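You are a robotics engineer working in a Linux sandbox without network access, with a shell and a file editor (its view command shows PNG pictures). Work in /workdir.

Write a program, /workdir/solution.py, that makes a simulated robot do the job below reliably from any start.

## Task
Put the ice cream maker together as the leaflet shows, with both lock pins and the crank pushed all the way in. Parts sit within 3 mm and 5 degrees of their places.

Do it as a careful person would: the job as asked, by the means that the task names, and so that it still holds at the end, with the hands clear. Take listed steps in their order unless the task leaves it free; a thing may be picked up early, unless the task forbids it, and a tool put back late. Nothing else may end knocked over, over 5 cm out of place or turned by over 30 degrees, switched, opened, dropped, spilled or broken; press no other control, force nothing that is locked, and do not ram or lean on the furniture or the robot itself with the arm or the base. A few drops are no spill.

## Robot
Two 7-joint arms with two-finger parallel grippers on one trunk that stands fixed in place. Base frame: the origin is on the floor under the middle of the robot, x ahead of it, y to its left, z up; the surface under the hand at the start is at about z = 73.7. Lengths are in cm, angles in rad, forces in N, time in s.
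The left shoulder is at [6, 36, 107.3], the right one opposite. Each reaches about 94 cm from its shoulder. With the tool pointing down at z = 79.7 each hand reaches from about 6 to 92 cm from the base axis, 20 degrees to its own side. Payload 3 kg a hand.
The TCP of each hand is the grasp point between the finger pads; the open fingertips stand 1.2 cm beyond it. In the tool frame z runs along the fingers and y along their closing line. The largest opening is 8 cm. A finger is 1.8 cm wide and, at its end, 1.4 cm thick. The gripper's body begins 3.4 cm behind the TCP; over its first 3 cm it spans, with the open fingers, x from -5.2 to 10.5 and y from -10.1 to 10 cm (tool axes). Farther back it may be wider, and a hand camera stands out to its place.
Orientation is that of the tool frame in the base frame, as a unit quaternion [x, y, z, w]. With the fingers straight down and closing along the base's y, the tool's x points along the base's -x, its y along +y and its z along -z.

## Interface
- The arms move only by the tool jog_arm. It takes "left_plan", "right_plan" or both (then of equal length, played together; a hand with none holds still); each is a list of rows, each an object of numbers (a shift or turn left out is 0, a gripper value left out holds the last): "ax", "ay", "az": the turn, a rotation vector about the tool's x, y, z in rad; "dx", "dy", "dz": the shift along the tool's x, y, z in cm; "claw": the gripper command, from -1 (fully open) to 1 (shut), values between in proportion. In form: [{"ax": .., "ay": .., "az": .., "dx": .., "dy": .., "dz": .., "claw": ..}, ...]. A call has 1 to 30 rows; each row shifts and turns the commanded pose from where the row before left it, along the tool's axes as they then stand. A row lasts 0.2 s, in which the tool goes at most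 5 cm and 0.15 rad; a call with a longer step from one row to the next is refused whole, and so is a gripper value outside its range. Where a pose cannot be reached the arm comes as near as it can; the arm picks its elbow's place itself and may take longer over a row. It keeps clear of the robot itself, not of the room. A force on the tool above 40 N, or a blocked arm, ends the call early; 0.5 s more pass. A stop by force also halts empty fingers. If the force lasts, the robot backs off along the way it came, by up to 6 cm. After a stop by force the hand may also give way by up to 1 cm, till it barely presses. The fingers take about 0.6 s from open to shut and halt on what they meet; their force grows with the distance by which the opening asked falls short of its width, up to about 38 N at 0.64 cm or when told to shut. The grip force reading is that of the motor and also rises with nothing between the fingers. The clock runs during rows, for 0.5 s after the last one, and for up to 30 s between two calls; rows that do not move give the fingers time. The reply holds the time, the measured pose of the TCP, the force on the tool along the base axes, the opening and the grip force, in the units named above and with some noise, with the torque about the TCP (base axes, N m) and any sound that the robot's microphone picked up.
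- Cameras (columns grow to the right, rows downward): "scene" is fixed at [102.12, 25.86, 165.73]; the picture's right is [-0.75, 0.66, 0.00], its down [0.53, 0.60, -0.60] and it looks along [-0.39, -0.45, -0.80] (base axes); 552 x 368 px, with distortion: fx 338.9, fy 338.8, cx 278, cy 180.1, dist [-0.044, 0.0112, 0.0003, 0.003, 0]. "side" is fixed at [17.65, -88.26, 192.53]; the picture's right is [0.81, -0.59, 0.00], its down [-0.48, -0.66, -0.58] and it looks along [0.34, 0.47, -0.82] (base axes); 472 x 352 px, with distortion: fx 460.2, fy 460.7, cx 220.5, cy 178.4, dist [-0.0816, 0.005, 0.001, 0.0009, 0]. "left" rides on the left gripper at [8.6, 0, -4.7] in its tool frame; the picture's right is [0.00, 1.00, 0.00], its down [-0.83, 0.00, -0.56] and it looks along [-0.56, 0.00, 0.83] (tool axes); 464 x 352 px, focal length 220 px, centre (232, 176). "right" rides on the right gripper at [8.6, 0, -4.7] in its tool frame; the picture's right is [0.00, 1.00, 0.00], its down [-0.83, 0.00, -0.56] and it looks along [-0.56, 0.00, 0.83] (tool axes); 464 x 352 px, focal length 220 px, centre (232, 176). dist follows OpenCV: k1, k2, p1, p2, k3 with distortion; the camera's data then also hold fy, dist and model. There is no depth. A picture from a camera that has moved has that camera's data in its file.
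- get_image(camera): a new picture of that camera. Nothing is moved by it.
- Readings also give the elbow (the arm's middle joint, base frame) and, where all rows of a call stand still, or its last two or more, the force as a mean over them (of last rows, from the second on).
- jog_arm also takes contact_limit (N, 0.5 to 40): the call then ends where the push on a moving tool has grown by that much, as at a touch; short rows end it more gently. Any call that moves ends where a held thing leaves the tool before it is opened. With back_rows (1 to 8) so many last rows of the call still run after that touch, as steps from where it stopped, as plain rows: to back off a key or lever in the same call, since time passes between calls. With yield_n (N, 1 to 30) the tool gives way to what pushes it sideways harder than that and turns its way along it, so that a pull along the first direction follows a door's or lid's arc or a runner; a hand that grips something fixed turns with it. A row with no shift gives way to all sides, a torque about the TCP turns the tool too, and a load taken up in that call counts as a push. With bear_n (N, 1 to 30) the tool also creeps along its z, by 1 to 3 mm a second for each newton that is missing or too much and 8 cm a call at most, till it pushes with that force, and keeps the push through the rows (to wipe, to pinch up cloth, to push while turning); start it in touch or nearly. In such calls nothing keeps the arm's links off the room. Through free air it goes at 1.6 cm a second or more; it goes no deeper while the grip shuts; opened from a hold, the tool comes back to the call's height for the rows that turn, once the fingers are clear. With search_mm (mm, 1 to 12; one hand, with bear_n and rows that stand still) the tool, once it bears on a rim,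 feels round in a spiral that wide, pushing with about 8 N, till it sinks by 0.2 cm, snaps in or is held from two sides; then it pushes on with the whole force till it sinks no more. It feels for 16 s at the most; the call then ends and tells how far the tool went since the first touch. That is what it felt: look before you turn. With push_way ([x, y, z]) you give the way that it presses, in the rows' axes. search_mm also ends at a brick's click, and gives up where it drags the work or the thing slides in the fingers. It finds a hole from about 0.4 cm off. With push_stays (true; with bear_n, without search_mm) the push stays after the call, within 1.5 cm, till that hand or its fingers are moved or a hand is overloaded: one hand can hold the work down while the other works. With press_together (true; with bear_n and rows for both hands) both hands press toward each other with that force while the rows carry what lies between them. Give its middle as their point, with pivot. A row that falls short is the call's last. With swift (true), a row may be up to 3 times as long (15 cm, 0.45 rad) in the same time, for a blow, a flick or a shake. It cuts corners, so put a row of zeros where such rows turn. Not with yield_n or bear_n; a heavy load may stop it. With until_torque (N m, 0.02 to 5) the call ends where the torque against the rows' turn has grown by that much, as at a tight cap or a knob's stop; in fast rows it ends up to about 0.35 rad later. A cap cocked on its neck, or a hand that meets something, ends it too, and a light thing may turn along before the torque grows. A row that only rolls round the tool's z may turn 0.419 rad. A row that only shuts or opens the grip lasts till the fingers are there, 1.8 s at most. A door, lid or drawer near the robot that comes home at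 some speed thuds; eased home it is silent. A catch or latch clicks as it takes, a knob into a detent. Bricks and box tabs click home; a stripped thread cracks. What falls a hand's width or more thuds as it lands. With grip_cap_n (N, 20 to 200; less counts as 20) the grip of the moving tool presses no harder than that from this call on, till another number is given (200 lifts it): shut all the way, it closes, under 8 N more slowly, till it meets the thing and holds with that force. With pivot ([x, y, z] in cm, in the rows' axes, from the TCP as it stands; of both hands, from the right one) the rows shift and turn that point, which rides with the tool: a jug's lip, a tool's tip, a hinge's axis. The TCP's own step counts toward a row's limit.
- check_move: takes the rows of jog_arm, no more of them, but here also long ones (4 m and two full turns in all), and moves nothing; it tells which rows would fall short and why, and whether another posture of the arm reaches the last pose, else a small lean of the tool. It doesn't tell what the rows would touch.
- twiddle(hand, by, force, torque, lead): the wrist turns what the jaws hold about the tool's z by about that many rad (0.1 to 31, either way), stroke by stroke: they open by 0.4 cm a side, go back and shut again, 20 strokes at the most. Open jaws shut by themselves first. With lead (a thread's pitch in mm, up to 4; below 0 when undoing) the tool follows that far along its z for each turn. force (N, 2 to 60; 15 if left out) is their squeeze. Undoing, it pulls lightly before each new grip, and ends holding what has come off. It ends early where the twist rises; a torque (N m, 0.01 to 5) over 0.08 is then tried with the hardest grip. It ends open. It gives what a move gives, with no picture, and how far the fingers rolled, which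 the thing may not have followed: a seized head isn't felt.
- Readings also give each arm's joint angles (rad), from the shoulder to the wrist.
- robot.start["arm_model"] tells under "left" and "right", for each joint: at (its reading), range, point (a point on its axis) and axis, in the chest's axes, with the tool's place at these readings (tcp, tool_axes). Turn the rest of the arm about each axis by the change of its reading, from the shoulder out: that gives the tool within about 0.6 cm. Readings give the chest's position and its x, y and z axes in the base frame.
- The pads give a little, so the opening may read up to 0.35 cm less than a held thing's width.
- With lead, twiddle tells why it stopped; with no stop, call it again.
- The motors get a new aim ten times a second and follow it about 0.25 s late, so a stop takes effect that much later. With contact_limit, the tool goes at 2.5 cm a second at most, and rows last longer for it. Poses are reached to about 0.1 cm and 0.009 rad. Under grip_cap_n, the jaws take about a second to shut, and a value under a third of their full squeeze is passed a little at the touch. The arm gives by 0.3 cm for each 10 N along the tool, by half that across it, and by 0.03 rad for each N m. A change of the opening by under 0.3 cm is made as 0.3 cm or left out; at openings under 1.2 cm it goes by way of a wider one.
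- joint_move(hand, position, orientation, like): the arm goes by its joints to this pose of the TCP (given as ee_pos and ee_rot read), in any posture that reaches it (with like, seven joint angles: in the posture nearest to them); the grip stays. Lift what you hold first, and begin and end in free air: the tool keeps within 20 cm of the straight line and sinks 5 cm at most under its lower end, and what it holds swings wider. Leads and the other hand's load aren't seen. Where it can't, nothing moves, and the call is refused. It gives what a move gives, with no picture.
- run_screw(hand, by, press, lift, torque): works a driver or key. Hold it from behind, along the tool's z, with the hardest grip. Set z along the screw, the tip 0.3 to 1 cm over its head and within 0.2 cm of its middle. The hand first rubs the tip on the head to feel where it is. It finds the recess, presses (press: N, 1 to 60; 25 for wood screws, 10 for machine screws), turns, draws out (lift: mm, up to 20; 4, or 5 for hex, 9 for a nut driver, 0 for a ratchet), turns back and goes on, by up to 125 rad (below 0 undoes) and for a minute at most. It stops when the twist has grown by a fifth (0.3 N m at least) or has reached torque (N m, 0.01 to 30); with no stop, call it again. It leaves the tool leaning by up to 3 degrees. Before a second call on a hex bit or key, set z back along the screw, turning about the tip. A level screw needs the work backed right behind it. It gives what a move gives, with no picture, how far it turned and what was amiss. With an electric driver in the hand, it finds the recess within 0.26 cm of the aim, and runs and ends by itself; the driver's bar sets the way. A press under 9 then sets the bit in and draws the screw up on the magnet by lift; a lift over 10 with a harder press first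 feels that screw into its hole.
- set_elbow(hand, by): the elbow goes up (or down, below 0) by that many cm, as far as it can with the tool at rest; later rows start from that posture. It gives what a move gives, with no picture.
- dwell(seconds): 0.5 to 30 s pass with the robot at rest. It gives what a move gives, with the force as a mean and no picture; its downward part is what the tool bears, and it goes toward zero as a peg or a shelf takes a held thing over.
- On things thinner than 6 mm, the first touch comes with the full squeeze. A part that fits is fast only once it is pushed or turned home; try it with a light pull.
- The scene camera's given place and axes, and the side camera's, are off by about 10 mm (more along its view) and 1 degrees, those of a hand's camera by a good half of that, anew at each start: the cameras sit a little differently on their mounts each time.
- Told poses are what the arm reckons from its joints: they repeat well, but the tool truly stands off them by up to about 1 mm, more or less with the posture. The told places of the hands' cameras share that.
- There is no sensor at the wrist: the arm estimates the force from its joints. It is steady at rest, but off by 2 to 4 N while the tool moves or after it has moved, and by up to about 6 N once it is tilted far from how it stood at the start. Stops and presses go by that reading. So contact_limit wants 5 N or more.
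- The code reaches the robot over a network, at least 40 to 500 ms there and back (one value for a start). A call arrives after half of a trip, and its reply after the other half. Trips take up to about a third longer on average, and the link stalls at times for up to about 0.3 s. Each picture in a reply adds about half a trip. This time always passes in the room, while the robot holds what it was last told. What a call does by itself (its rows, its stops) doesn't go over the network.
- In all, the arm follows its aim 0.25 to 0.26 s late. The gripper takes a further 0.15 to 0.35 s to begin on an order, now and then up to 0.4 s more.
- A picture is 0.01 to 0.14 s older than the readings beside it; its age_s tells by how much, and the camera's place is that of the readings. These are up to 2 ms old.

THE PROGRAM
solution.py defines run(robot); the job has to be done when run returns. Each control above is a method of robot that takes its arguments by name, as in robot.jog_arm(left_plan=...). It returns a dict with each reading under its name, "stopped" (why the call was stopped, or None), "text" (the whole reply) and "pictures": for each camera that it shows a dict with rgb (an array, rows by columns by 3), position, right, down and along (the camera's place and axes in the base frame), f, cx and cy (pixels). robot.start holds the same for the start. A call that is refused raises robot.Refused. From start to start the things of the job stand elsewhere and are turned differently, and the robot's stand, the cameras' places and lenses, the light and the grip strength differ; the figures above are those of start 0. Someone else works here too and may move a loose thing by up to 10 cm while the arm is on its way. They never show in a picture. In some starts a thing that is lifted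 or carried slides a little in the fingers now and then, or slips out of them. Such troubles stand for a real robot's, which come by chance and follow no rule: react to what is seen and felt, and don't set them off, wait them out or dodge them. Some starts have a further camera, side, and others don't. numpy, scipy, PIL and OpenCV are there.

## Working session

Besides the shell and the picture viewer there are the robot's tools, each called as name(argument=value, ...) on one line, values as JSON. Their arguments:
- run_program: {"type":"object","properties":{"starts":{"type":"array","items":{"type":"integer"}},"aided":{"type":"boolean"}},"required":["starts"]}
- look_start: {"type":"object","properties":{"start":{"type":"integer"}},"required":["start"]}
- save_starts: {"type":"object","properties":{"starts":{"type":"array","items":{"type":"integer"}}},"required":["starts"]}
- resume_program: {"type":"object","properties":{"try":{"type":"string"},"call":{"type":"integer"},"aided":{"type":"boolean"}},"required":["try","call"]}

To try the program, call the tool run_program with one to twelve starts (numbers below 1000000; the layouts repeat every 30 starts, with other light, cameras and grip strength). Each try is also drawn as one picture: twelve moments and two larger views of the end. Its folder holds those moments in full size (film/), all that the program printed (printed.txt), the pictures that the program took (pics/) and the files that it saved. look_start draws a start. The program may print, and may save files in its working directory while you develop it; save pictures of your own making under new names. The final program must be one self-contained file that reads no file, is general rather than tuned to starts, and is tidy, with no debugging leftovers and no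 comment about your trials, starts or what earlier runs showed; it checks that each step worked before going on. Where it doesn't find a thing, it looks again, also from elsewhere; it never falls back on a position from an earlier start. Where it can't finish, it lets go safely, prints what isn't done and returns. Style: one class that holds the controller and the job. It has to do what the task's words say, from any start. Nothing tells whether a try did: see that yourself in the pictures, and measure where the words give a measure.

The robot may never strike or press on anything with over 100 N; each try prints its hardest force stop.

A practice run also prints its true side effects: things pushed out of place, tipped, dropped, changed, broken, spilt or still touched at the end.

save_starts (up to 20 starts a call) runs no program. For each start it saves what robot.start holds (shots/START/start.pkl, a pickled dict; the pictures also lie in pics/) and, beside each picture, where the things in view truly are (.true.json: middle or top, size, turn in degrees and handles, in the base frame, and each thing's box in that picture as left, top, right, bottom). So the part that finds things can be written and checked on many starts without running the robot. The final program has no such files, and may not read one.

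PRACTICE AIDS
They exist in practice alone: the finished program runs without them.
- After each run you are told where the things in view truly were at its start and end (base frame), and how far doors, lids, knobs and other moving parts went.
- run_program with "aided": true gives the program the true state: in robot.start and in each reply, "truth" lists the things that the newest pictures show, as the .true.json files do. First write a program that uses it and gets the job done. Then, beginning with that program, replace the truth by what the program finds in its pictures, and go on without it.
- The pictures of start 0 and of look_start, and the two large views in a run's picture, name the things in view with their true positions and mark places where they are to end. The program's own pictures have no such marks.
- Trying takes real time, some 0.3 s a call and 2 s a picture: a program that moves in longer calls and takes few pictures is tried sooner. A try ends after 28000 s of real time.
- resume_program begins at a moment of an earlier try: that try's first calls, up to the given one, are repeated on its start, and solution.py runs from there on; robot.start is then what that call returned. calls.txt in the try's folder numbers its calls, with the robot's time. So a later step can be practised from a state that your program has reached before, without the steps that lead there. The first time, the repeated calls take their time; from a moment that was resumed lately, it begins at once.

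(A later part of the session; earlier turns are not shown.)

```bash
cd /workdir; wc -l src/*.py dev/*.py; cat src/5_job.py
```

```text
    74 src/1_geometry.py
   121 src/2_shapes.py
   266 src/3_vision.py
   135 src/4_parts.py
   794 src/5_job.py
    44 dev/ba.py
    49 dev/base0.py
    58 dev/base1.py
    22 dev/cam.py
    55 dev/dims.py
    38 dev/dims2.py
    18 dev/drag.py
    12 dev/ed.py
    87 dev/exp1.py
    77 dev/exp2.py
    25 dev/exp3.py
    32 dev/geartest.py
    35 dev/geo.py
    35 dev/heldpin.py
    19 dev/heldset.py
    25 dev/heldtest.py
    73 dev/hooks.py
    71 dev/lib.py
    16 dev/map.py
     9 dev/miss.py
    16 dev/mont.py
    19 dev/mounts.py
    14 dev/pads.py
    28 dev/plan.py
    19 dev/resume.py
    16 dev/shares.py
    11 dev/show.py
    12 dev/slides.py
    60 dev/surv.py
    27 dev/tr.py
    21 dev/tubtest.py
  2433 total


class Assembler:
    """Drives the two arms and does the leaflet's steps. A RuntimeError tells of a mishap to recover from."""

    def __init__(self, robot):
        self.robot = robot
        self.readings = robot.start
        self.shoulders = {hand: np.add(robot.start["chest position"], robot.start["arm_model"][hand]["point"][0])
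                          for hand in SIDE}
        self.corrections = {hand: SAME for hand in SIDE}
        self.table = 74.0
        self.poses = {}
        self.clutter = np.zeros((0, 3))
        self.racks = np.zeros((0, 3))
        self.held = None
        self.done = []

    # ------------------------------------------------------------ moving

    def tool(self, hand):
        pose = shift(*self.readings[f"{hand}_ee_pos"])
        pose[:3, :3] = Rotation.from_quat(self.readings[f"{hand}_ee_rot"]).as_matrix()
        return pose

    def opening(self, hand):
        return self.readings[f"{hand}_grip_width"]

    def force(self, hand):
        return np.array(self.readings[f"{hand}_wrist_force"])

    def posture(self, hand, tools):
        """The tool's lean as a rotation vector, its yaw, its roll from the middle of its range, and the wrist."""
        axis, place = tools[..., :3, 2], tools[..., :3, 3]
        lean = unit(np.cross(axis, UP)) * np.arctan2(norm(axis[..., :2], axis=-1), -axis[..., 2])[..., None]
        middle = heading(np.moveaxis(place - self.shoulders[hand], -1, 0)) - 45 * SIDE[hand]
        roll = wrap(heading([tools[..., 1, 1] - tools[..., 0, 0], -tools[..., 1, 0] - tools[..., 0, 1]]) - middle)
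        flange = place - 20.7 * axis
        wrist = flange + 8.8 * unit(np.cross(np.cross(axis, self.shoulders[hand] - flange), axis))
        return lean, middle + roll, roll, wrist

    def line(self, hand, start, end, shares):
        """Poses on the straight way between two, rolling the way round that the wrist can go."""
        (lean, lean_end), (yaw, yaw_end), *_ = self.posture(hand, np.array([start, end]))
        return [shift(*(start + k * (end - start))[:3, 3]) @ turn(lean + k * (lean_end - lean))
                @ pointing(yaw + k * (yaw_end - yaw)) for k in shares]

    def rows(self, hand, path):
        steps = [inv(a) @ b for a, b in zip([self.tool(hand), *path], path)]
        return [dict(zip(("dx", "dy", "dz", "ax", "ay", "az"), map(float, [*s[:3, 3], *rotvec(s)]))) for s in steps]

    def play(self, hand, rows, **options):
        """Runs rows; tells whether a touch that was asked for ended them."""
        for first in range(0, len(rows), 30):
            self.readings = self.robot.jog_arm(**{f"{hand}_plan": rows[first:first + 30]}, **options)
            if self.held and self.opening(self.held.hand) < self.held.width / 2:
                raise RuntimeError(f"the {self.held.name} slipped out of the fingers")
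            if self.readings["stopped"]:
                if "contact_limit" in options:
                    return True
                raise RuntimeError(f"the {hand} arm was stopped: {self.readings['stopped']}")
        return False

    def move(self, hand, *targets, pace=4.5):
        """Goes through the targets in eased straight legs, at most pace cm a row."""
        path, start = [], self.tool(hand)
        for end in targets:
            lean, yaw, *_ = self.posture(hand, np.array([start, end]))
            swing = norm(lean[1] - lean[0]) + np.radians(abs(yaw[1] - yaw[0]))
            count = int(1.5 * max(norm((end - start)[:3, 3]) / pace, swing / 0.14)) + 1
            shares = np.arange(1, count + 1) / count
            path += self.line(hand, start, end, shares ** 2 * (3 - 2 * shares))
            start = end
        self.play(hand, self.rows(hand, path))
        if norm((self.tool(hand) - start)[:3, 3]) > 1.5:
            raise RuntimeError(f"the {hand} arm did not get where it should")

    def settle(self, hand, target):
        """Goes to a pose nearby and takes out the error of place that the joints' play leaves."""
        self.move(hand, target, pace=1)
        for _ in range(2):
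            error = (target - self.tool(hand))[:3, 3]
            if norm(error) > 0.07:
                self.play(hand, self.rows(hand, [shift(*error) @ self.tool(hand)]))

    def feel(self, hand, way, limit, pace=0.3):
        """Goes straight by the vector way till the push has grown by limit; tells whether it has."""
        count = int(norm(way) / pace) + 1
        path = [shift(*way * k / count) @ self.tool(hand) for k in range(1, count + 1)]
        return self.play(hand, self.rows(hand, path), contact_limit=limit)

    def feel_round(self, hand, way, force):
        """Bears along the direction way and circles; tells whether the held part was felt to sink into a hole."""
        self.readings = self.robot.jog_arm(**{f"{hand}_plan": [{"dz": 0.0}] * 10}, bear_n=force, search_mm=5,
                                           push_way=(way @ self.tool(hand)[:3, :3]).tolist())
        return "sank" in (self.readings["stopped"] or "")

    def raised(self, hand, tool):
        """The pose, lifted till the hand and its load pass over all the parts."""
        points = [HAND_CORNERS, [1.5 * UP]]
        if self.held and self.held.hand == hand:
            points.append(transform(self.held.pose, SHAPES[kind_of(self.held.name)].cloud))
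        lowest = transform(tool, np.concatenate(points))[:, 2].min()
        return shift(z=max(0, self.table + FREE_HEIGHT - lowest)) @ tool

    def travel(self, hand, target):
        """Goes up, over and down to a pose; beside the other hand the tool does not turn."""
        way, end = [self.raised(hand, self.tool(hand))], self.raised(hand, target)
        leaving, nearing = (norm((pose - self.tool(OTHER[hand]))[:2, 3]) < 22 for pose in (way[0], end))
        if leaving:
            way.append(shift(y=22 * SIDE[hand]) @ way[0])
        if nearing:
            way.append(shift(*(way[-1] - end)[:2, 3]) @ end)
        self.move(hand, *way, end, target, pace=3.5 if self.held else 4.8)

    def park(self, hand):
        """Takes a hand out of the other's way; a load stays over the table."""
        rest = shift(38, 42 * SIDE[hand], self.table + 38) @ DOWN
        if self.held and self.held.hand == hand:
            reach = (self.middle(TRAY[hand]) - self.shoulders[hand])[:2] + [0, 5 * SIDE[hand]]
            spot = self.shoulders[hand][:2] + unit(reach) * min(norm(reach), 68)
            rest = self.raised(hand, shift(*spot) @ pointing(self.posture(hand, self.tool(hand))[1]))
        if norm((self.tool(hand) - rest)[:3, 3]) > 3:
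            self.travel(hand, rest)

    def set_fingers(self, hand, opening):
        self.play(hand, [{"claw": float(np.clip(1 - opening / 4, -1, 1))}])

    # ------------------------------------------------------------ choosing poses

    def cloud(self, name, pose=None):
        return transform(self.poses[name] if pose is None else pose, SHAPES[kind_of(name)].cloud)

    def obstacles(self, *left_out):
        return np.concatenate([self.clutter] + [self.cloud(name) for name in self.poses if name not in left_out])

    def strain(self, hand, tools):
        """What each pose costs the arm in stretch, roll and lean; infinite beyond its reach."""
        lean, _, roll, wrist = self.posture(hand, np.array(tools))
        stretch = norm(wrist - self.shoulders[hand], axis=-1)
        cost = ((stretch - 63).clip(0) / 4) ** 3 + (roll / 115) ** 4 + (norm(lean, axis=-1) / 0.55) ** 2
        return np.where((stretch < 71.75) & (abs(roll) < 152), cost, np.inf)

    def crowding(self, hand, tool, opening, others, own=np.zeros((0, 3))):
        """What a pose costs for want of room; infinite where hand or forearm would touch. The fingers may touch own."""
        everything = np.concatenate([others, own])
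        everything = everything[norm(everything - tool[:3, 3], axis=1) < 45]
        wrist = self.posture(hand, tool)[3]
        along = unit(self.shoulders[hand] - wrist)
        forearm = norm(everything - wrist - ((everything - wrist) @ along).clip(0)[:, None] * along, axis=1)
        near = transform(inv(tool), others[norm(others - tool[:3, 3], axis=1) < 10])
        near[:, 1] = abs(near[:, 1]) - opening / 2 - FINGER_FLARE * (-0.3 - near[:, 2]).clip(0)
        room = min(box_distance(HAND_BOXES, transform(inv(tool), everything)) - 0.3, box_distance(FINGER_BOX, near) - 0.05,
                   transform(tool, HAND_CORNERS)[:, 2].min() - self.table - 1.2, forearm.min(initial=99) - 7)
        return 0.6 / (room + 0.25) if room > 0 else np.inf

    def rate(self, hand, tools, *room):
        return np.array([cost + self.crowding(hand, tool, *room) if cost < np.inf else cost
                         for tool, cost in zip(tools, self.strain(hand, tools))])

    def reachable(self, hand, *targets):
        """Asks the arm whether it can travel to the first target and go on through the others."""
        start, end = self.raised(hand, self.tool(hand)), self.raised(hand, targets[0])
        rows = self.rows(hand, self.line(hand, start, end, np.linspace(0.1, 1, 8)) + list(targets))
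        return "fall short" not in self.robot.check_move(**{f"{hand}_plan": rows})["text"]

    def cheapest(self, hand, tools, costs):
        """The number of the cheapest pose that the arm says it reaches, or None."""
        return next((i for i in np.argsort(costs)[:10] if costs[i] < np.inf and self.reachable(hand, tools[i])), None)

    def brace_costs(self, name, tool):
        """What each way to back the tub costs while the hand that pushes stands at tool."""
        job = STEPS[name]
        others = np.concatenate([self.obstacles("tub", name), transform(tool, HAND_CLOUD)])
        return self.rate(OTHER[job.hand], self.poses["tub"] @ job.braces, 0, others, self.cloud("tub"))

    def seatings(self, name, hand, in_hand, width):
        """The poses that the part may take in the tub, the tool's pose for each, and its cost."""
        job, tub, others = STEPS[name], self.poses["tub"], self.obstacles(name)
        seats = [job.seat @ turn(job.way * np.radians(angle)) for angle in job.turns]
        tools = tub @ seats @ inv(in_hand)
        costs = np.concatenate([self.rate(hand, [tool], width + 0.8, others, self.cloud(name, tub @ seat))
                                for seat, tool in zip(seats, tools)])
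        if name == "frame":
            # The wrong way round, the brackets only hold the frame for a new grip.
            costs[1] += FETCH - 10
        if job.braces:
            costs += [self.brace_costs(name, tool).min() if cost < np.inf and hand == job.hand else np.inf
                      for tool, cost in zip(tools, costs)]
        return seats, tools, costs

    def seat_costs(self, name, hand):
        """What each grip costs at the seat; where it does not serve there, what a fetch costs."""
        return np.array([min(FETCH, grip.cost + self.seatings(name, hand, inv(grip.pose), grip.width)[2].min())
                         if grip.cost < FETCH else grip.cost for grip in GRIPS[kind_of(name)]])

    def grip_costs(self, name, hand, pose, more=np.zeros((0, 3))):
        """What each grip costs on a part at a pose."""
        others, own = np.concatenate([self.obstacles(name), more]), self.cloud(name, pose)
        return np.concatenate([self.rate(hand, [pose @ grip.pose], grip.opening, others, own) for grip in GRIPS[kind_of(name)]])

    def choose_grip(self, name, hand):
        choices, pose = GRIPS[kind_of(name)], self.poses[name]
        costs = self.grip_costs(name, hand, pose) + self.seat_costs(name, hand)
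        best = self.cheapest(hand, [pose @ grip.pose for grip in choices], costs)
        return None if best is None else choices[best]

    def free_places(self, name):
        """Poses in which a part can lie on a tray or between the trays, clear of everything."""
        taken, racks = cKDTree(self.obstacles(name)), cKDTree(self.racks[:, :2])
        trays = np.concatenate([self.cloud(tray) for tray in TRAY.values()])[:, :2]
        dice = np.random.default_rng(0)
        spots = dice.uniform(trays.min(0), trays.max(0), (2000, 2))
        spots = spots[(self.inside(spots, *TRAY.values()) > 6) & (norm(spots - self.poses["tub"][:2, 3], axis=1) > 12)]
        for spot, (rest, _) in product(spots, RESTS[kind_of(name)]):
            on_tray = any(abs(transform(inv(self.poses[tray]), [*spot, self.table])).max() < 15 for tray in TRAY.values())
            pose = shift(*spot, self.table + 0.6 * on_tray) @ rz(dice.uniform(0, 360)) @ rest
            points = self.cloud(name, pose)[::3]
            if taken.query(points)[0].min() > 1.5 and racks.query(points[:, :2])[0].min() > 2.5:
                yield pose

    # ------------------------------------------------------------ looking

    def picture(self, hand):
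        picture = self.robot.get_image(camera=hand)["pictures"][hand]
        return make_view(picture, self.tool(hand), self.opening(hand), self.corrections[hand])

    def middle(self, name):
        return transform(self.poses[name], SHAPES[kind_of(name)].middle)

    def screens(self, *left_out):
        """The triangles of the parts that stand about and may hide others."""
        return [transform(pose, SHAPES[kind_of(name)].triangles) for name, pose in self.poses.items()
                if name not in (*left_out, *TRAY.values(), self.held and self.held.name)]

    def look_at(self, hand, point, distance=26):
        """Two pictures of a point from the left and the right of the arm's line to it."""
        self.park(OTHER[hand])
        views, bearing = [], heading(point - self.shoulders[hand])
        for aside in (-25, 25):
            tools = [self.raised(hand, looking(point, bearing + aside, slant, distance * farther))
                     for slant, farther in ((25, 1), (35, 1), (42, 1.15), (48, 1.4), (55, 1.8))]
            self.travel(hand, tools[np.argmin(self.strain(hand, tools) + np.arange(5))])
            views.append(self.picture(hand))
        return views

    def refit(self, name, views, spread, starts=None, sure=False):
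        """Fits a thing from its last pose or from given ones, and keeps the result if the views confirm it."""
        shape, screens = SHAPES[kind_of(name)], self.screens(name)
        if name == "tub":
            spread = (*spread[:3], 0, 0, spread[5])
< truncated lines 290-531 >
...ame, hand=hand, pose=inv(self.tool(hand)) @ self.poses[name], width=self.opening(hand),
                               share=0.6, mishaps=0, fetched=grip.cost >= FETCH or excess > 0.35)

    def pick(self, name):
        for hand in (STEPS[name].hand, OTHER[STEPS[name].hand]):
            self.park(OTHER[hand])
            grip = self.choose_grip(name, hand)
            if grip:
                break
        else:
            raise RuntimeError(f"no hand can get at the {name}")
        self.held = self.take_hold(name, hand, grip)
        self.move(hand, shift(z=3) @ self.tool(hand), pace=1)
        self.move(hand, self.raised(hand, self.tool(hand)), pace=3.5)
        centred = shift(*-transform(self.held.pose, grip.pose[2, 3] * UP)) @ self.held.pose
        self.see_held([centred @ guess for guess in grip.guesses])

    def release(self, back=0 * UP):
        """Opens the fingers a little and draws them off the part."""
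        held, self.held = self.held, None
        self.poses[held.name] = self.tool(held.hand) @ held.pose
        self.set_fingers(held.hand, held.width + 1.0)
        self.move(held.hand, shift(*back) @ self.tool(held.hand) @ shift(z=-4), pace=1.5)

    def set_down(self):
        """Puts the held part on the free spot from which it is best taken anew, or else back where it was."""
        name, hand, in_hand = self.held.name, self.held.hand, self.held.pose
        self.park(OTHER[hand])
        taker, others = STEPS[name].hand, self.obstacles(name)
        places = np.array([self.poses[name], *(self.free_places(name) if name != "dasher" else [])])
        tools = places @ inv(in_hand)
        costs = self.rate(hand, tools, self.held.width + 1, others) + 100 * (np.arange(len(places)) == 0)
        onward = self.seat_costs(name, taker)
        handy = self.strain(taker, [shift(*place[:3, 3]) @ DOWN for place in places]) < 1
        for i in np.flatnonzero(handy & (costs < 100))[:25]:
            costs[i] += min(0, (self.grip_costs(name, taker, places[i]) + onward).min() - 50)
        best = self.cheapest(hand, tools, costs)
        if best is None:
            self.held.fetched = False
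            raise RuntimeError(f"there is no place to put the {name} down")
        self.travel(hand, shift(z=5) @ tools[best])
        self.see_held()
        self.settle(hand, shift(z=5) @ places[best] @ inv(self.held.pose))
        self.feel(hand, -6.5 * UP, 7, 0.25)
        self.release()
        self.poses[name] = places[best]

    def hand_over(self):
        """Lets the other hand take the held part by a grip that serves at the seat; tells whether there was one."""
        name, giver, taker = self.held.name, self.held.hand, OTHER[self.held.hand]
        spot = shift(*self.poses["tub"][:3, 3] + [0, 0, 36])
        offers = [spot @ rz(-SIDE[giver] * way) @ pointing(0, lean) @ rz(roll)
                  for way, lean, roll in product((45, 70, 95), (45, 65), range(0, 360, 45))]
        onward = self.seat_costs(name, taker)
        onward[onward >= FETCH] = np.inf
        takes = [self.grip_costs(name, taker, offer @ self.held.pose, transform(offer, HAND_CLOUD)) + onward for offer in offers]
        self.park(taker)
        best = self.cheapest(giver, offers, self.strain(giver, offers) + np.min(takes, axis=1))
        if best is None:
            return False
        self.travel(giver, offers[best])
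        self.see_held()
        origin, self.poses[name] = self.poses[name], self.tool(giver) @ self.held.pose
        try:
            held = self.take_hold(name, taker, GRIPS[kind_of(name)][takes[best].argmin()], 12)
            self.release()
        finally:
            self.poses[name] = origin
        self.held = held
        self.park(giver)
        self.see_held()
        return True

    def aim(self, name, seat):
        """Measures the part and the tub in the same pictures, and lines the part up just short of its way in."""
        job, hand = STEPS[name], self.held.hand

        def ready(back):
            return self.poses["tub"] @ shift(*-job.way * (job.run + back)) @ seat @ inv(self.held.pose)

        views = []
        for aside in (-4, 4):
            tool = shift(z=4) @ ready(1.5) @ shift(y=aside)
            tools = [shift(*nearer * unit((self.shoulders[hand] - tool[:3, 3])[:2])) @ tool for nearer in (0, 3, 6)]
            tool = tools[np.argmin(self.strain(hand, tools) + [0, 3, 6])]
            (self.move if views else self.travel)(hand, tool)
            views.append(self.see_held())
        if not self.refit("tub", views, (0.4, 0.4, 0.1, 0.2, 0.2, 3)):
            raise RuntimeError("the tub is no longer where it was")
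        self.move(hand, ready(0.8), pace=2)
        self.see_held()
        self.settle(hand, ready(0.5))

    def short_by(self, name):
        """How far the held part still has to go to its seat."""
        job = STEPS[name]
        return (job.seat - inv(self.poses["tub"]) @ self.tool(self.held.hand) @ self.held.pose)[:3, 3] @ job.way

    def lower_in(self, name, seat):
        hand = self.held.hand
        self.aim(name, seat)
        if self.short_by(name) < 6 or not self.feel(hand, -UP * (self.short_by(name) - 2.5), 8, 0.5):
            self.settle(hand, self.poses["tub"] @ shift(z=self.short_by(name)) @ seat @ inv(self.held.pose))
            if not self.feel(hand, -UP * (self.short_by(name) + 0.8), 9, 0.2):
                raise RuntimeError(f"the {name} meets no seat")
        if self.short_by(name) > 0.3:
            self.feel_round(hand, -UP, 12)
        if self.short_by(name) > 1.0:
            raise RuntimeError(f"the {name} does not go in")
        self.release()

    def brace(self, name, pushing):
        """Sets the other hand's fingertips behind the tub, in line with a push by the tool at the pose pushing."""
        job = STEPS[name]
        hand = OTHER[job.hand]
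        self.park(job.hand)
        best = self.cheapest(hand, self.poses["tub"] @ job.braces, self.brace_costs(name, pushing))
        if best is None:
            raise RuntimeError("the other hand cannot get behind the tub")
        self.set_fingers(hand, 0)
        self.travel(hand, self.poses["tub"] @ shift(*job.way * 1.5 + 3 * UP) @ job.braces[best])
        if not self.refit("tub", [self.picture(hand)], (0.3, 0.3, 0.05, 0, 0, 2)):
            raise RuntimeError("the tub is no longer where it was")
        self.move(hand, self.poses["tub"] @ shift(*job.way) @ job.braces[best], pace=2)
        self.settle(hand, self.poses["tub"] @ job.braces[best])

    def push_home(self, name, distance):
        """Pushes over the distance against the fit's drag, on till the stop is felt, and eases off again."""
        job = STEPS[name]
        way, before = self.poses["tub"][:3, :3] @ job.way, self.force(job.hand)
        if not self.feel(job.hand, way * distance, 24, 0.25):
            self.feel(job.hand, way * 3, 12, 0.12)
        back = np.clip(GIVE * (before - self.force(job.hand)) @ way, 0, 1.5)
        self.move(job.hand, shift(*-way * back) @ self.tool(job.hand), pace=0.4)

    def unbrace(self, name):
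        job = STEPS[name]
        hand = OTHER[job.hand]
        self.move(hand, shift(*self.poses["tub"][:3, :3] @ job.way * 1.5) @ self.tool(hand), pace=0.6)

    def push_in(self, name, seat):
        job, hand = STEPS[name], self.held.hand
        self.brace(name, self.poses["tub"] @ seat @ inv(self.held.pose))
        self.aim(name, seat)
        way, start, gentle = self.poses["tub"][:3, :3] @ job.way, self.tool(hand), job.force - 6
        if self.feel(hand, way * 0.2 * gentle, gentle, 0.1) and not self.feel_round(hand, way, job.force):
            # A tight fit feels like a rim at first; only a harder push tells them apart.
            self.settle(hand, shift(*0.7 * way) @ start)
            if self.feel(hand, way * (0.9 + GIVE * job.force), job.force, 0.1):
                self.move(hand, shift(*-way) @ start, pace=0.5)
                raise RuntimeError(f"the {name} missed its hole")
        self.push_home(name, max(self.short_by(name), 0.1))
        self.unbrace(name)
        self.release(-way)

    def press_in(self, name):
        """Pushes a pin or the crank that sticks out, with the shut fingertips."""
        job, short = STEPS[name], self.seat_error(name)[0]
        tools = self.poses["tub"] @ job.seat @ job.presses
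        best = self.cheapest(job.hand, tools, self.rate(job.hand, tools, 0, self.obstacles(name), self.cloud(name)))
        if best is None:
            raise RuntimeError(f"the hand cannot get at the {name}")
        self.brace(name, tools[best])
        self.set_fingers(job.hand, 0)
        start = self.poses["tub"] @ shift(*-job.way * (short + 1)) @ job.seat @ job.presses[best]
        self.travel(job.hand, start)
        self.push_home(name, short + 1)
        self.move(job.hand, start, pace=0.6)
        self.unbrace(name)

    def seat_error(self, name):
        """How far a part stands short of its seat and beside it, and by what angle it is off."""
        job = STEPS[name]
        pose = inv(job.seat) @ inv(self.poses["tub"]) @ self.poses[name]
        centre = job.way * (SHAPES[kind_of(name)].middle @ job.way)
        gap = centre - transform(pose, centre)
        angle = np.degrees(norm(rotvec(pose))) if name == "frame" else between(pose[:3, :3] @ job.way, job.way)
        return gap @ job.way, norm(np.cross(gap, job.way)), angle

    def is_seated(self, name):
        short, beside, angle = self.seat_error(name)
        return -0.6 < short < 0.35 and beside < 0.5 and angle < 5

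    def inspect(self, name, hand):
        """Looks at the tub and the part just put there; tells whether it sits in its seat."""
        job = STEPS[name]
        views = self.look_at(hand, transform(self.poses["tub"], job.seat[:3, 3] * [0.5, 0.5, 0] + 13 * UP), 22)
        if not self.refit("tub", views, (0.5, 0.5, 0.1, 0, 0, 4)):
            raise RuntimeError("the tub is no longer where it was")
        starts = [self.poses[name], *self.seat_guesses(name)]
        return self.refit(name, views, (0.3, 0.3, 0.3, 2, 2, 3), starts) and self.is_seated(name)

    def crank_angle(self):
        return np.degrees(rotvec(inv(self.poses["tub"] @ STEPS["crank"].seat) @ self.poses["crank"])[0])

    def hang_crank(self):
        """Leads the crank's handle to the bottom, as the leaflet shows it; tells whether it then hangs there."""
        job = STEPS["crank"]
        hand, hub, angle = job.hand, self.poses["tub"] @ job.seat, self.crank_angle()
        if abs(angle) < 2.5:
            return True
        arcs = [hub @ rx(a) @ shift(z=-7.5) @ rx(-a) for a in np.linspace(angle, 0, 5)]
        tools = arcs[-1] @ np.array(FORKS)
        best = self.cheapest(hand, tools, self.rate(hand, tools, 4, self.obstacles("crank"), self.cloud("crank", hub)))
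        if best is None:
            raise RuntimeError("the hand cannot get at the crank's handle")
        self.set_fingers(hand, 4)
        self.travel(hand, arcs[0] @ FORKS[best] @ shift(z=-4))
        self.feel(hand, (arcs[0] @ FORKS[best] - self.tool(hand))[:3, 3], 7)
        self.set_fingers(hand, 2.4)
        self.move(hand, *(pose @ FORKS[best] for pose in arcs[1:]), pace=0.6)
        self.settle(hand, tools[best])
        self.set_fingers(hand, 4)
        self.move(hand, self.tool(hand) @ shift(z=-4), pace=1.5)
        return self.inspect("crank", hand) and abs(self.crank_angle()) < 3

    def recover(self):
        """Notes a part that was lost or is badly held, and lifts both hands clear."""
        held = self.held
        if held and self.opening(held.hand) < 0.15:
            self.poses[held.name], self.held = shift(*self.tool(held.hand)[:2, 3], self.table + 0.6), None
        elif held:
            held.mishaps += 1
            if held.mishaps == 2 or held.share < 0.15 or self.opening(held.hand) < held.width / 2:
                held.width, held.fetched = self.opening(held.hand), True
        for hand in SIDE:
            self.move(hand, self.raised(hand, self.tool(hand)), pace=2)

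    def choose_seat(self):
        """The pose in the tub that the held part is best brought to, or None if it has to be taken anew."""
        held = self.held
        self.park(OTHER[held.hand])
        seats, tools, costs = self.seatings(held.name, held.hand, held.pose, held.width)
        best = None if held.fetched else self.cheapest(held.hand, tools, costs)
        return None if best is None else seats[best]

    def attempt(self, name):
        """Takes a part a stage further; tells whether it then sits in its seat."""
        job = STEPS[name]
        if not self.held:
            self.arrange_tub()
            self.locate(name, job.hand)
            if job.braces and name in self.riders():
                self.press_in(name)
                return self.inspect(name, job.hand)
            if self.is_seated(name):
                return True
            self.pick(name)
        seat = self.choose_seat()
        lay_flat = name in ("dasher", "frame") and between(self.poses[name][:3, 2], UP) > 45
        if seat is None and lay_flat and self.hand_over():
            seat = self.choose_seat()
        if seat is None:
            self.set_down()
            return False
        hand = self.held.hand
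        (self.push_in if job.braces else self.lower_in)(name, seat)
        return self.inspect(name, hand)

    def install(self, name):
        for retry in range(8):
            try:
                if retry:
                    self.recover()
                    self.locate("tub", OTHER[self.held.hand] if self.held else STEPS[name].hand)
                if self.attempt(name) and (name != "crank" or self.hang_crank()):
                    self.done.append(name)
                    return
            except (RuntimeError, self.robot.Refused) as mishap:
                print(f"{name}: {mishap}")
        raise RuntimeError(f"the {name} could not be fitted")

    def withdraw(self):
        """Puts down what is still held, at the worst anywhere on its tray, and takes both hands away."""
        for retry in range(3):
            try:
                self.recover()
                if self.held and retry:
                    self.park(self.held.hand)
                    self.feel(self.held.hand, -FREE_HEIGHT * UP, 7, 0.5)
                    self.release()
                elif self.held:
                    self.set_down()
                for hand in SIDE:
                    self.park(hand)
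                return
            except (RuntimeError, self.robot.Refused) as mishap:
                print(f"withdrawing: {mishap}")

    def run(self):
        try:
            self.survey()
            for name in STEPS:
                self.install(name)
            self.hang_crank()
        except (RuntimeError, self.robot.Refused) as mishap:
            print(f"Stopped: {mishap}. Not done: {', '.join(name for name in STEPS if name not in self.done)}")
        self.withdraw()


def run(robot):
    Assembler(robot).run()
```

```bash
cd /workdir; cat src/4_parts.py
```

```text
# ---------------------------------------------------------------- the hand, and how each part is taken and fitted

SIDE = {"left": 1, "right": -1}
OTHER = {"left": "right", "right": "left"}
TRAY = {"left": "tray 1", "right": "tray 2"}
# The hand behind the fingers, as boxes in the tool frame: body, plug, camera, its strut, wrist.
HAND_BOXES = np.array([[(-2.3, 2.3), (-10.2, 10.2), (-11, -3.4)], [(-5.2, 0), (-1.6, 1.6), (-7.8, -4.3)],
                       [(7, 10.5), (-1.7, 1.7), (-8, -4.4)], [(0, 8), (-1.2, 1.2), (-10, -6.5)],
                       [(-5, 5), (-10, 5), (-24, -11)]])
HAND_CORNERS = np.array([corner for sides in HAND_BOXES for corner in product(*sides)])
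HAND_CLOUD = np.array([point for sides in HAND_BOXES
                       for point in product(*(np.linspace(a, b, int((b - a) / 2) + 2) for a, b in sides))])
FINGER_BOX = np.array([[(-0.95, 0.95), (0, 1.45), (-3.4, 1.2)]])
FINGER_FLARE = 0.58
FREE_HEIGHT = 21.5
# By how many cm a newton two arms give that press against each other.
GIVE = 0.06


def box_distance(boxes, points):
    outside = np.maximum(boxes[:, None, :, 0] - points, points - boxes[:, None, :, 1])
    return norm(outside.clip(0), axis=2).min(initial=99)


def pointing(yaw=0, pitch=0):
    """The tool down with its camera looking along yaw, then swung by pitch to point that way too."""
    return rz(yaw) @ ry(-pitch) @ DOWN


def tip_drop(pitch):
    """How far the lowest edge of pitched fingertips lies under the TCP."""
    return 1.2 * np.cos(np.radians(pitch)) + 0.9 * abs(np.sin(np.radians(pitch)))


def looking(point, yaw, slant, distance, roll=0):
    """The tool pose from which the hand's camera looks at a point."""
    return shift(*point) @ rz(yaw) @ ry(180 - slant) @ rz(90 + roll) @ shift(z=-distance) @ inv(MOUNT)


def touching(point, yaw, pitches, swings=(0,)):
    """Tool poses whose shut fingertips meet an upright face at a point, coming along yaw."""
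    return [shift(*point) @ rz(yaw) @ rx(swing) @ pointing(0, pitch) @ shift(0.9, 0, -1.2) @ rz(flip)
            for pitch, swing, flip in product(pitches, swings, (0, 180))]


def grips(poses, width, opening, cost=0.0, guesses=()):
    """Tool poses in a part's frame, each also with the hand turned round; guesses are ways it may then settle."""
    return [SimpleNamespace(pose=pose @ rz(flip), width=width, opening=opening, cost=cost, guesses=list(guesses))
            for pose, flip in product(poses, HALVES)]


def reaching_grips(short, leans, opening):
    """Grips on the dome of a frame that stands far off and broadside; it tips into them as the fingers shut."""
    return grips([rz(side) @ shift(0, -short, 4.1) @ rx(lean) @ pointing(spin)
                  for side, lean, spin in product(HALVES, leans, (0, -22, 22))], 4.2, opening, 6,
                 [shift(z=4.1) @ rx(tip) @ shift(z=-4.1) for tip in range(-32, 33, 4)])


def over_crank(along, down, depth, yaw):
    """Tool poses on a crank that lies on either side, along its shaft and down its arm, the tips depth under it."""
    return [rx(90 * side) @ shift(along, -down * side, tip_drop(pitch) - depth) @ pointing(yaw, pitch)
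            for side, pitch in product((1, -1), PITCHES)]


# A grip that costs this much only serves to fetch a part, which is then taken anew.
FETCH = 25
ROUND = range(0, 360, 30)
HALVES = (0, 180)
PITCHES = (0, -10, 10, -20, 20, -30, 30, -40, 40)
GRIPS = {
    "tub": grips([rz(a) @ shift(0, 7.25, z) @ DOWN for a, z in product(range(0, 360, 15), (11.6, 12.9))
                  if abs(a % 180 - 90) > 25], 1.0, 3.2),
    "bracket": grips([shift(-8.9, 0.15, 14) @ pointing(0, p) for p in (0, 20, 40)], 3.7, 6),
    "pinned bracket": grips([shift(-8.7, -0.66, 14) @ pointing(0, p) for p in (0, 20, 40)], 5.3, 7.5),
    "can": grips([rz(a) @ shift(0, 3.85, 10.1) @ pointing(0, p) for a, p in product(ROUND, PITCHES)], 0.38, 2)
    + grips([rz(a) @ shift(0, 3.85, 10.4) @ pointing(0, p) for a, p in product(HALVES, (-62, -50, 50, 62))], 0.38, 2, FETCH),
    "dasher": grips([shift(z=13) @ pointing(a, p) for a, p in product((0, 45, 90, 135), PITCHES)], 0.8, 4)
    + grips([shift(z=1.1) @ pointing(a, p) for a, p in product((45, 135, 225, 315), (90, 105, 120))], 0.8, 3, FETCH),
    "cover": grips([shift(z=1.42 + tip_drop(p)) @ pointing(a, p) for a, p in product(ROUND[:6], PITCHES)], 2.3, 5),
    "gear": grips([shift(z=0.2 + tip_drop(p)) @ pointing(a, p) for a, p in product(ROUND[:6], PITCHES)], 4.0, 6.5),
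    "frame": grips([shift(z=4.2) @ pointing(a, p) for a, p in product((0, -25, 25), PITCHES)], 4.1, 7)
    + reaching_grips(0.5, (22, 28), 6.6) + reaching_grips(1.4, (28, 32, 34), 8)
    + grips([rz(a) @ shift(x, 0, z) @ rx(90) @ pointing(0, p)
             for (a, x, z), p in product(((0, -8.1, 1.7), (180, 8.1, 1.7)), PITCHES[:7])], 3.38, 5.5, FETCH),
    "pin": grips([shift(0, -1.5, tip_drop(p) - 0.72) @ pointing(90, p) for p in (0, 10, 15, 20, 25, 30, 40)], 1.5, 3.2)
    + grips([shift(0, y, tip_drop(p) - 0.6) @ pointing(90, p) for y, p in product((-1.4, -0.8, -0.2), PITCHES)], 1.5, 2.4, FETCH)
    + grips([shift(0, 0.8, tip_drop(p) - 0.6) @ pointing(0, p) for p in PITCHES], 4.7, 6, FETCH + 2),
    "crank": grips(over_crank(0.32, 1.75, 0.85, 90), 0.72, 2.2) + grips(over_crank(3.3, 7.5, 0.75, 0), 1.95, 3.8, FETCH)
    + grips(over_crank(-3, 0, 0.45, 0) + over_crank(-6, 0, 0.4, 0), 0.95, 2.6, FETCH + 1),
}
# The share of a thing's edges that pictures must confirm for it to be found beyond doubt.
SURE = {"tray": 0.36, "tub": 0.3, "can": 0.45, "dasher": 0.36, "cover": 0.45, "gear": 0.29, "frame": 0.34, "pin": 0.3, "crank": 0.36}
# How a thing may lie on a level top, as it should first, and by what turn about the upright it looks the same (0: by any).
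RESTS = {
    "tray": [(SAME, 180)],
    "tub": [(SAME, 180)],
    "can": [(SAME, 0), (shift(z=4) @ ry(90), 360)],
    "dasher": [(SAME, 90), (shift(z=2.58) @ ry(90) @ rz(45), 360)],
    "cover": [(SAME, 0)],
    "gear": [(SAME, 0)],
    "frame": [(SAME, 360), *((shift(z=2.08) @ ry(7) @ rx(side), 360) for side in (90, -90))],
    "pin": [(shift(z=0.8), 360)],
    "crank": [(shift(z=1) @ rx(side), 360) for side in (-90, 90)],
}


def step(hand, seat, turns, way, run, force=0, braces=None, presses=None):
    """A step of the leaflet: the seat in the tub's frame, the turns that the part may have there, the way it goes
    in and the length over which it is guided. A push fit also has the force that starts it, the places where
    the other hand backs the tub, and those where fingertips can press it."""
    return SimpleNamespace(hand=hand, seat=seat, turns=turns, way=np.array(way, float), run=run,
                           force=force, braces=braces, presses=presses)


STEPS = {
    "can": step("left", shift(z=1.2), ROUND, -UP, 11.7),
    "dasher": step("left", shift(z=1.6), (0, 90, 180, 270), -UP, 10.4),
    "cover": step("left", shift(z=11.2), ROUND, -UP, 4.6),
    "gear": step("left", shift(z=13.7), ROUND, -UP, 2.1),
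    "frame": step("right", shift(z=12.8), HALVES, -UP, 2.4),
    "pin 1": step("right", shift(8.07, -1.75, 14.0), range(0, 360, 15), (0, 1, 0), 3.2, 17,
                  touching((8.1, 2.1, 14.4), -90, (35, 45, 55), (0, 8, 15)), touching((0, -1.6, 0), 90, (35, 45))),
    "pin 2": step("right", shift(-8.07, -1.75, 14.0), range(0, 360, 15), (0, 1, 0), 3.2, 17,
                  touching((-8.1, 2.1, 14.4), -90, (35, 45, 55), (0, 15, 30)), touching((0, -1.6, 0), 90, (35, 45))),
    "crank": step("right", shift(10.9, 0, 17.2), (60, 75, 90, 270, 285, 300), (-1, 0, 0), 6.3, 23,
                  touching((-9.85, 0, 14.5), 0, (25, 40), (-20, 0, 20)), touching((0.64, 0, 0), 180, (30,), (-20, 0, 20))),
}
# Tool poses, about the crank's handle, whose parted fingers lead it round.
FORKS = [shift(x=5.2, z=0.3) @ rx(swing) @ pointing(180, pitch) for pitch, swing in product((20, 30), (-25, 0, 25))]


def kind_of(name):
    return name.split()[0]
```

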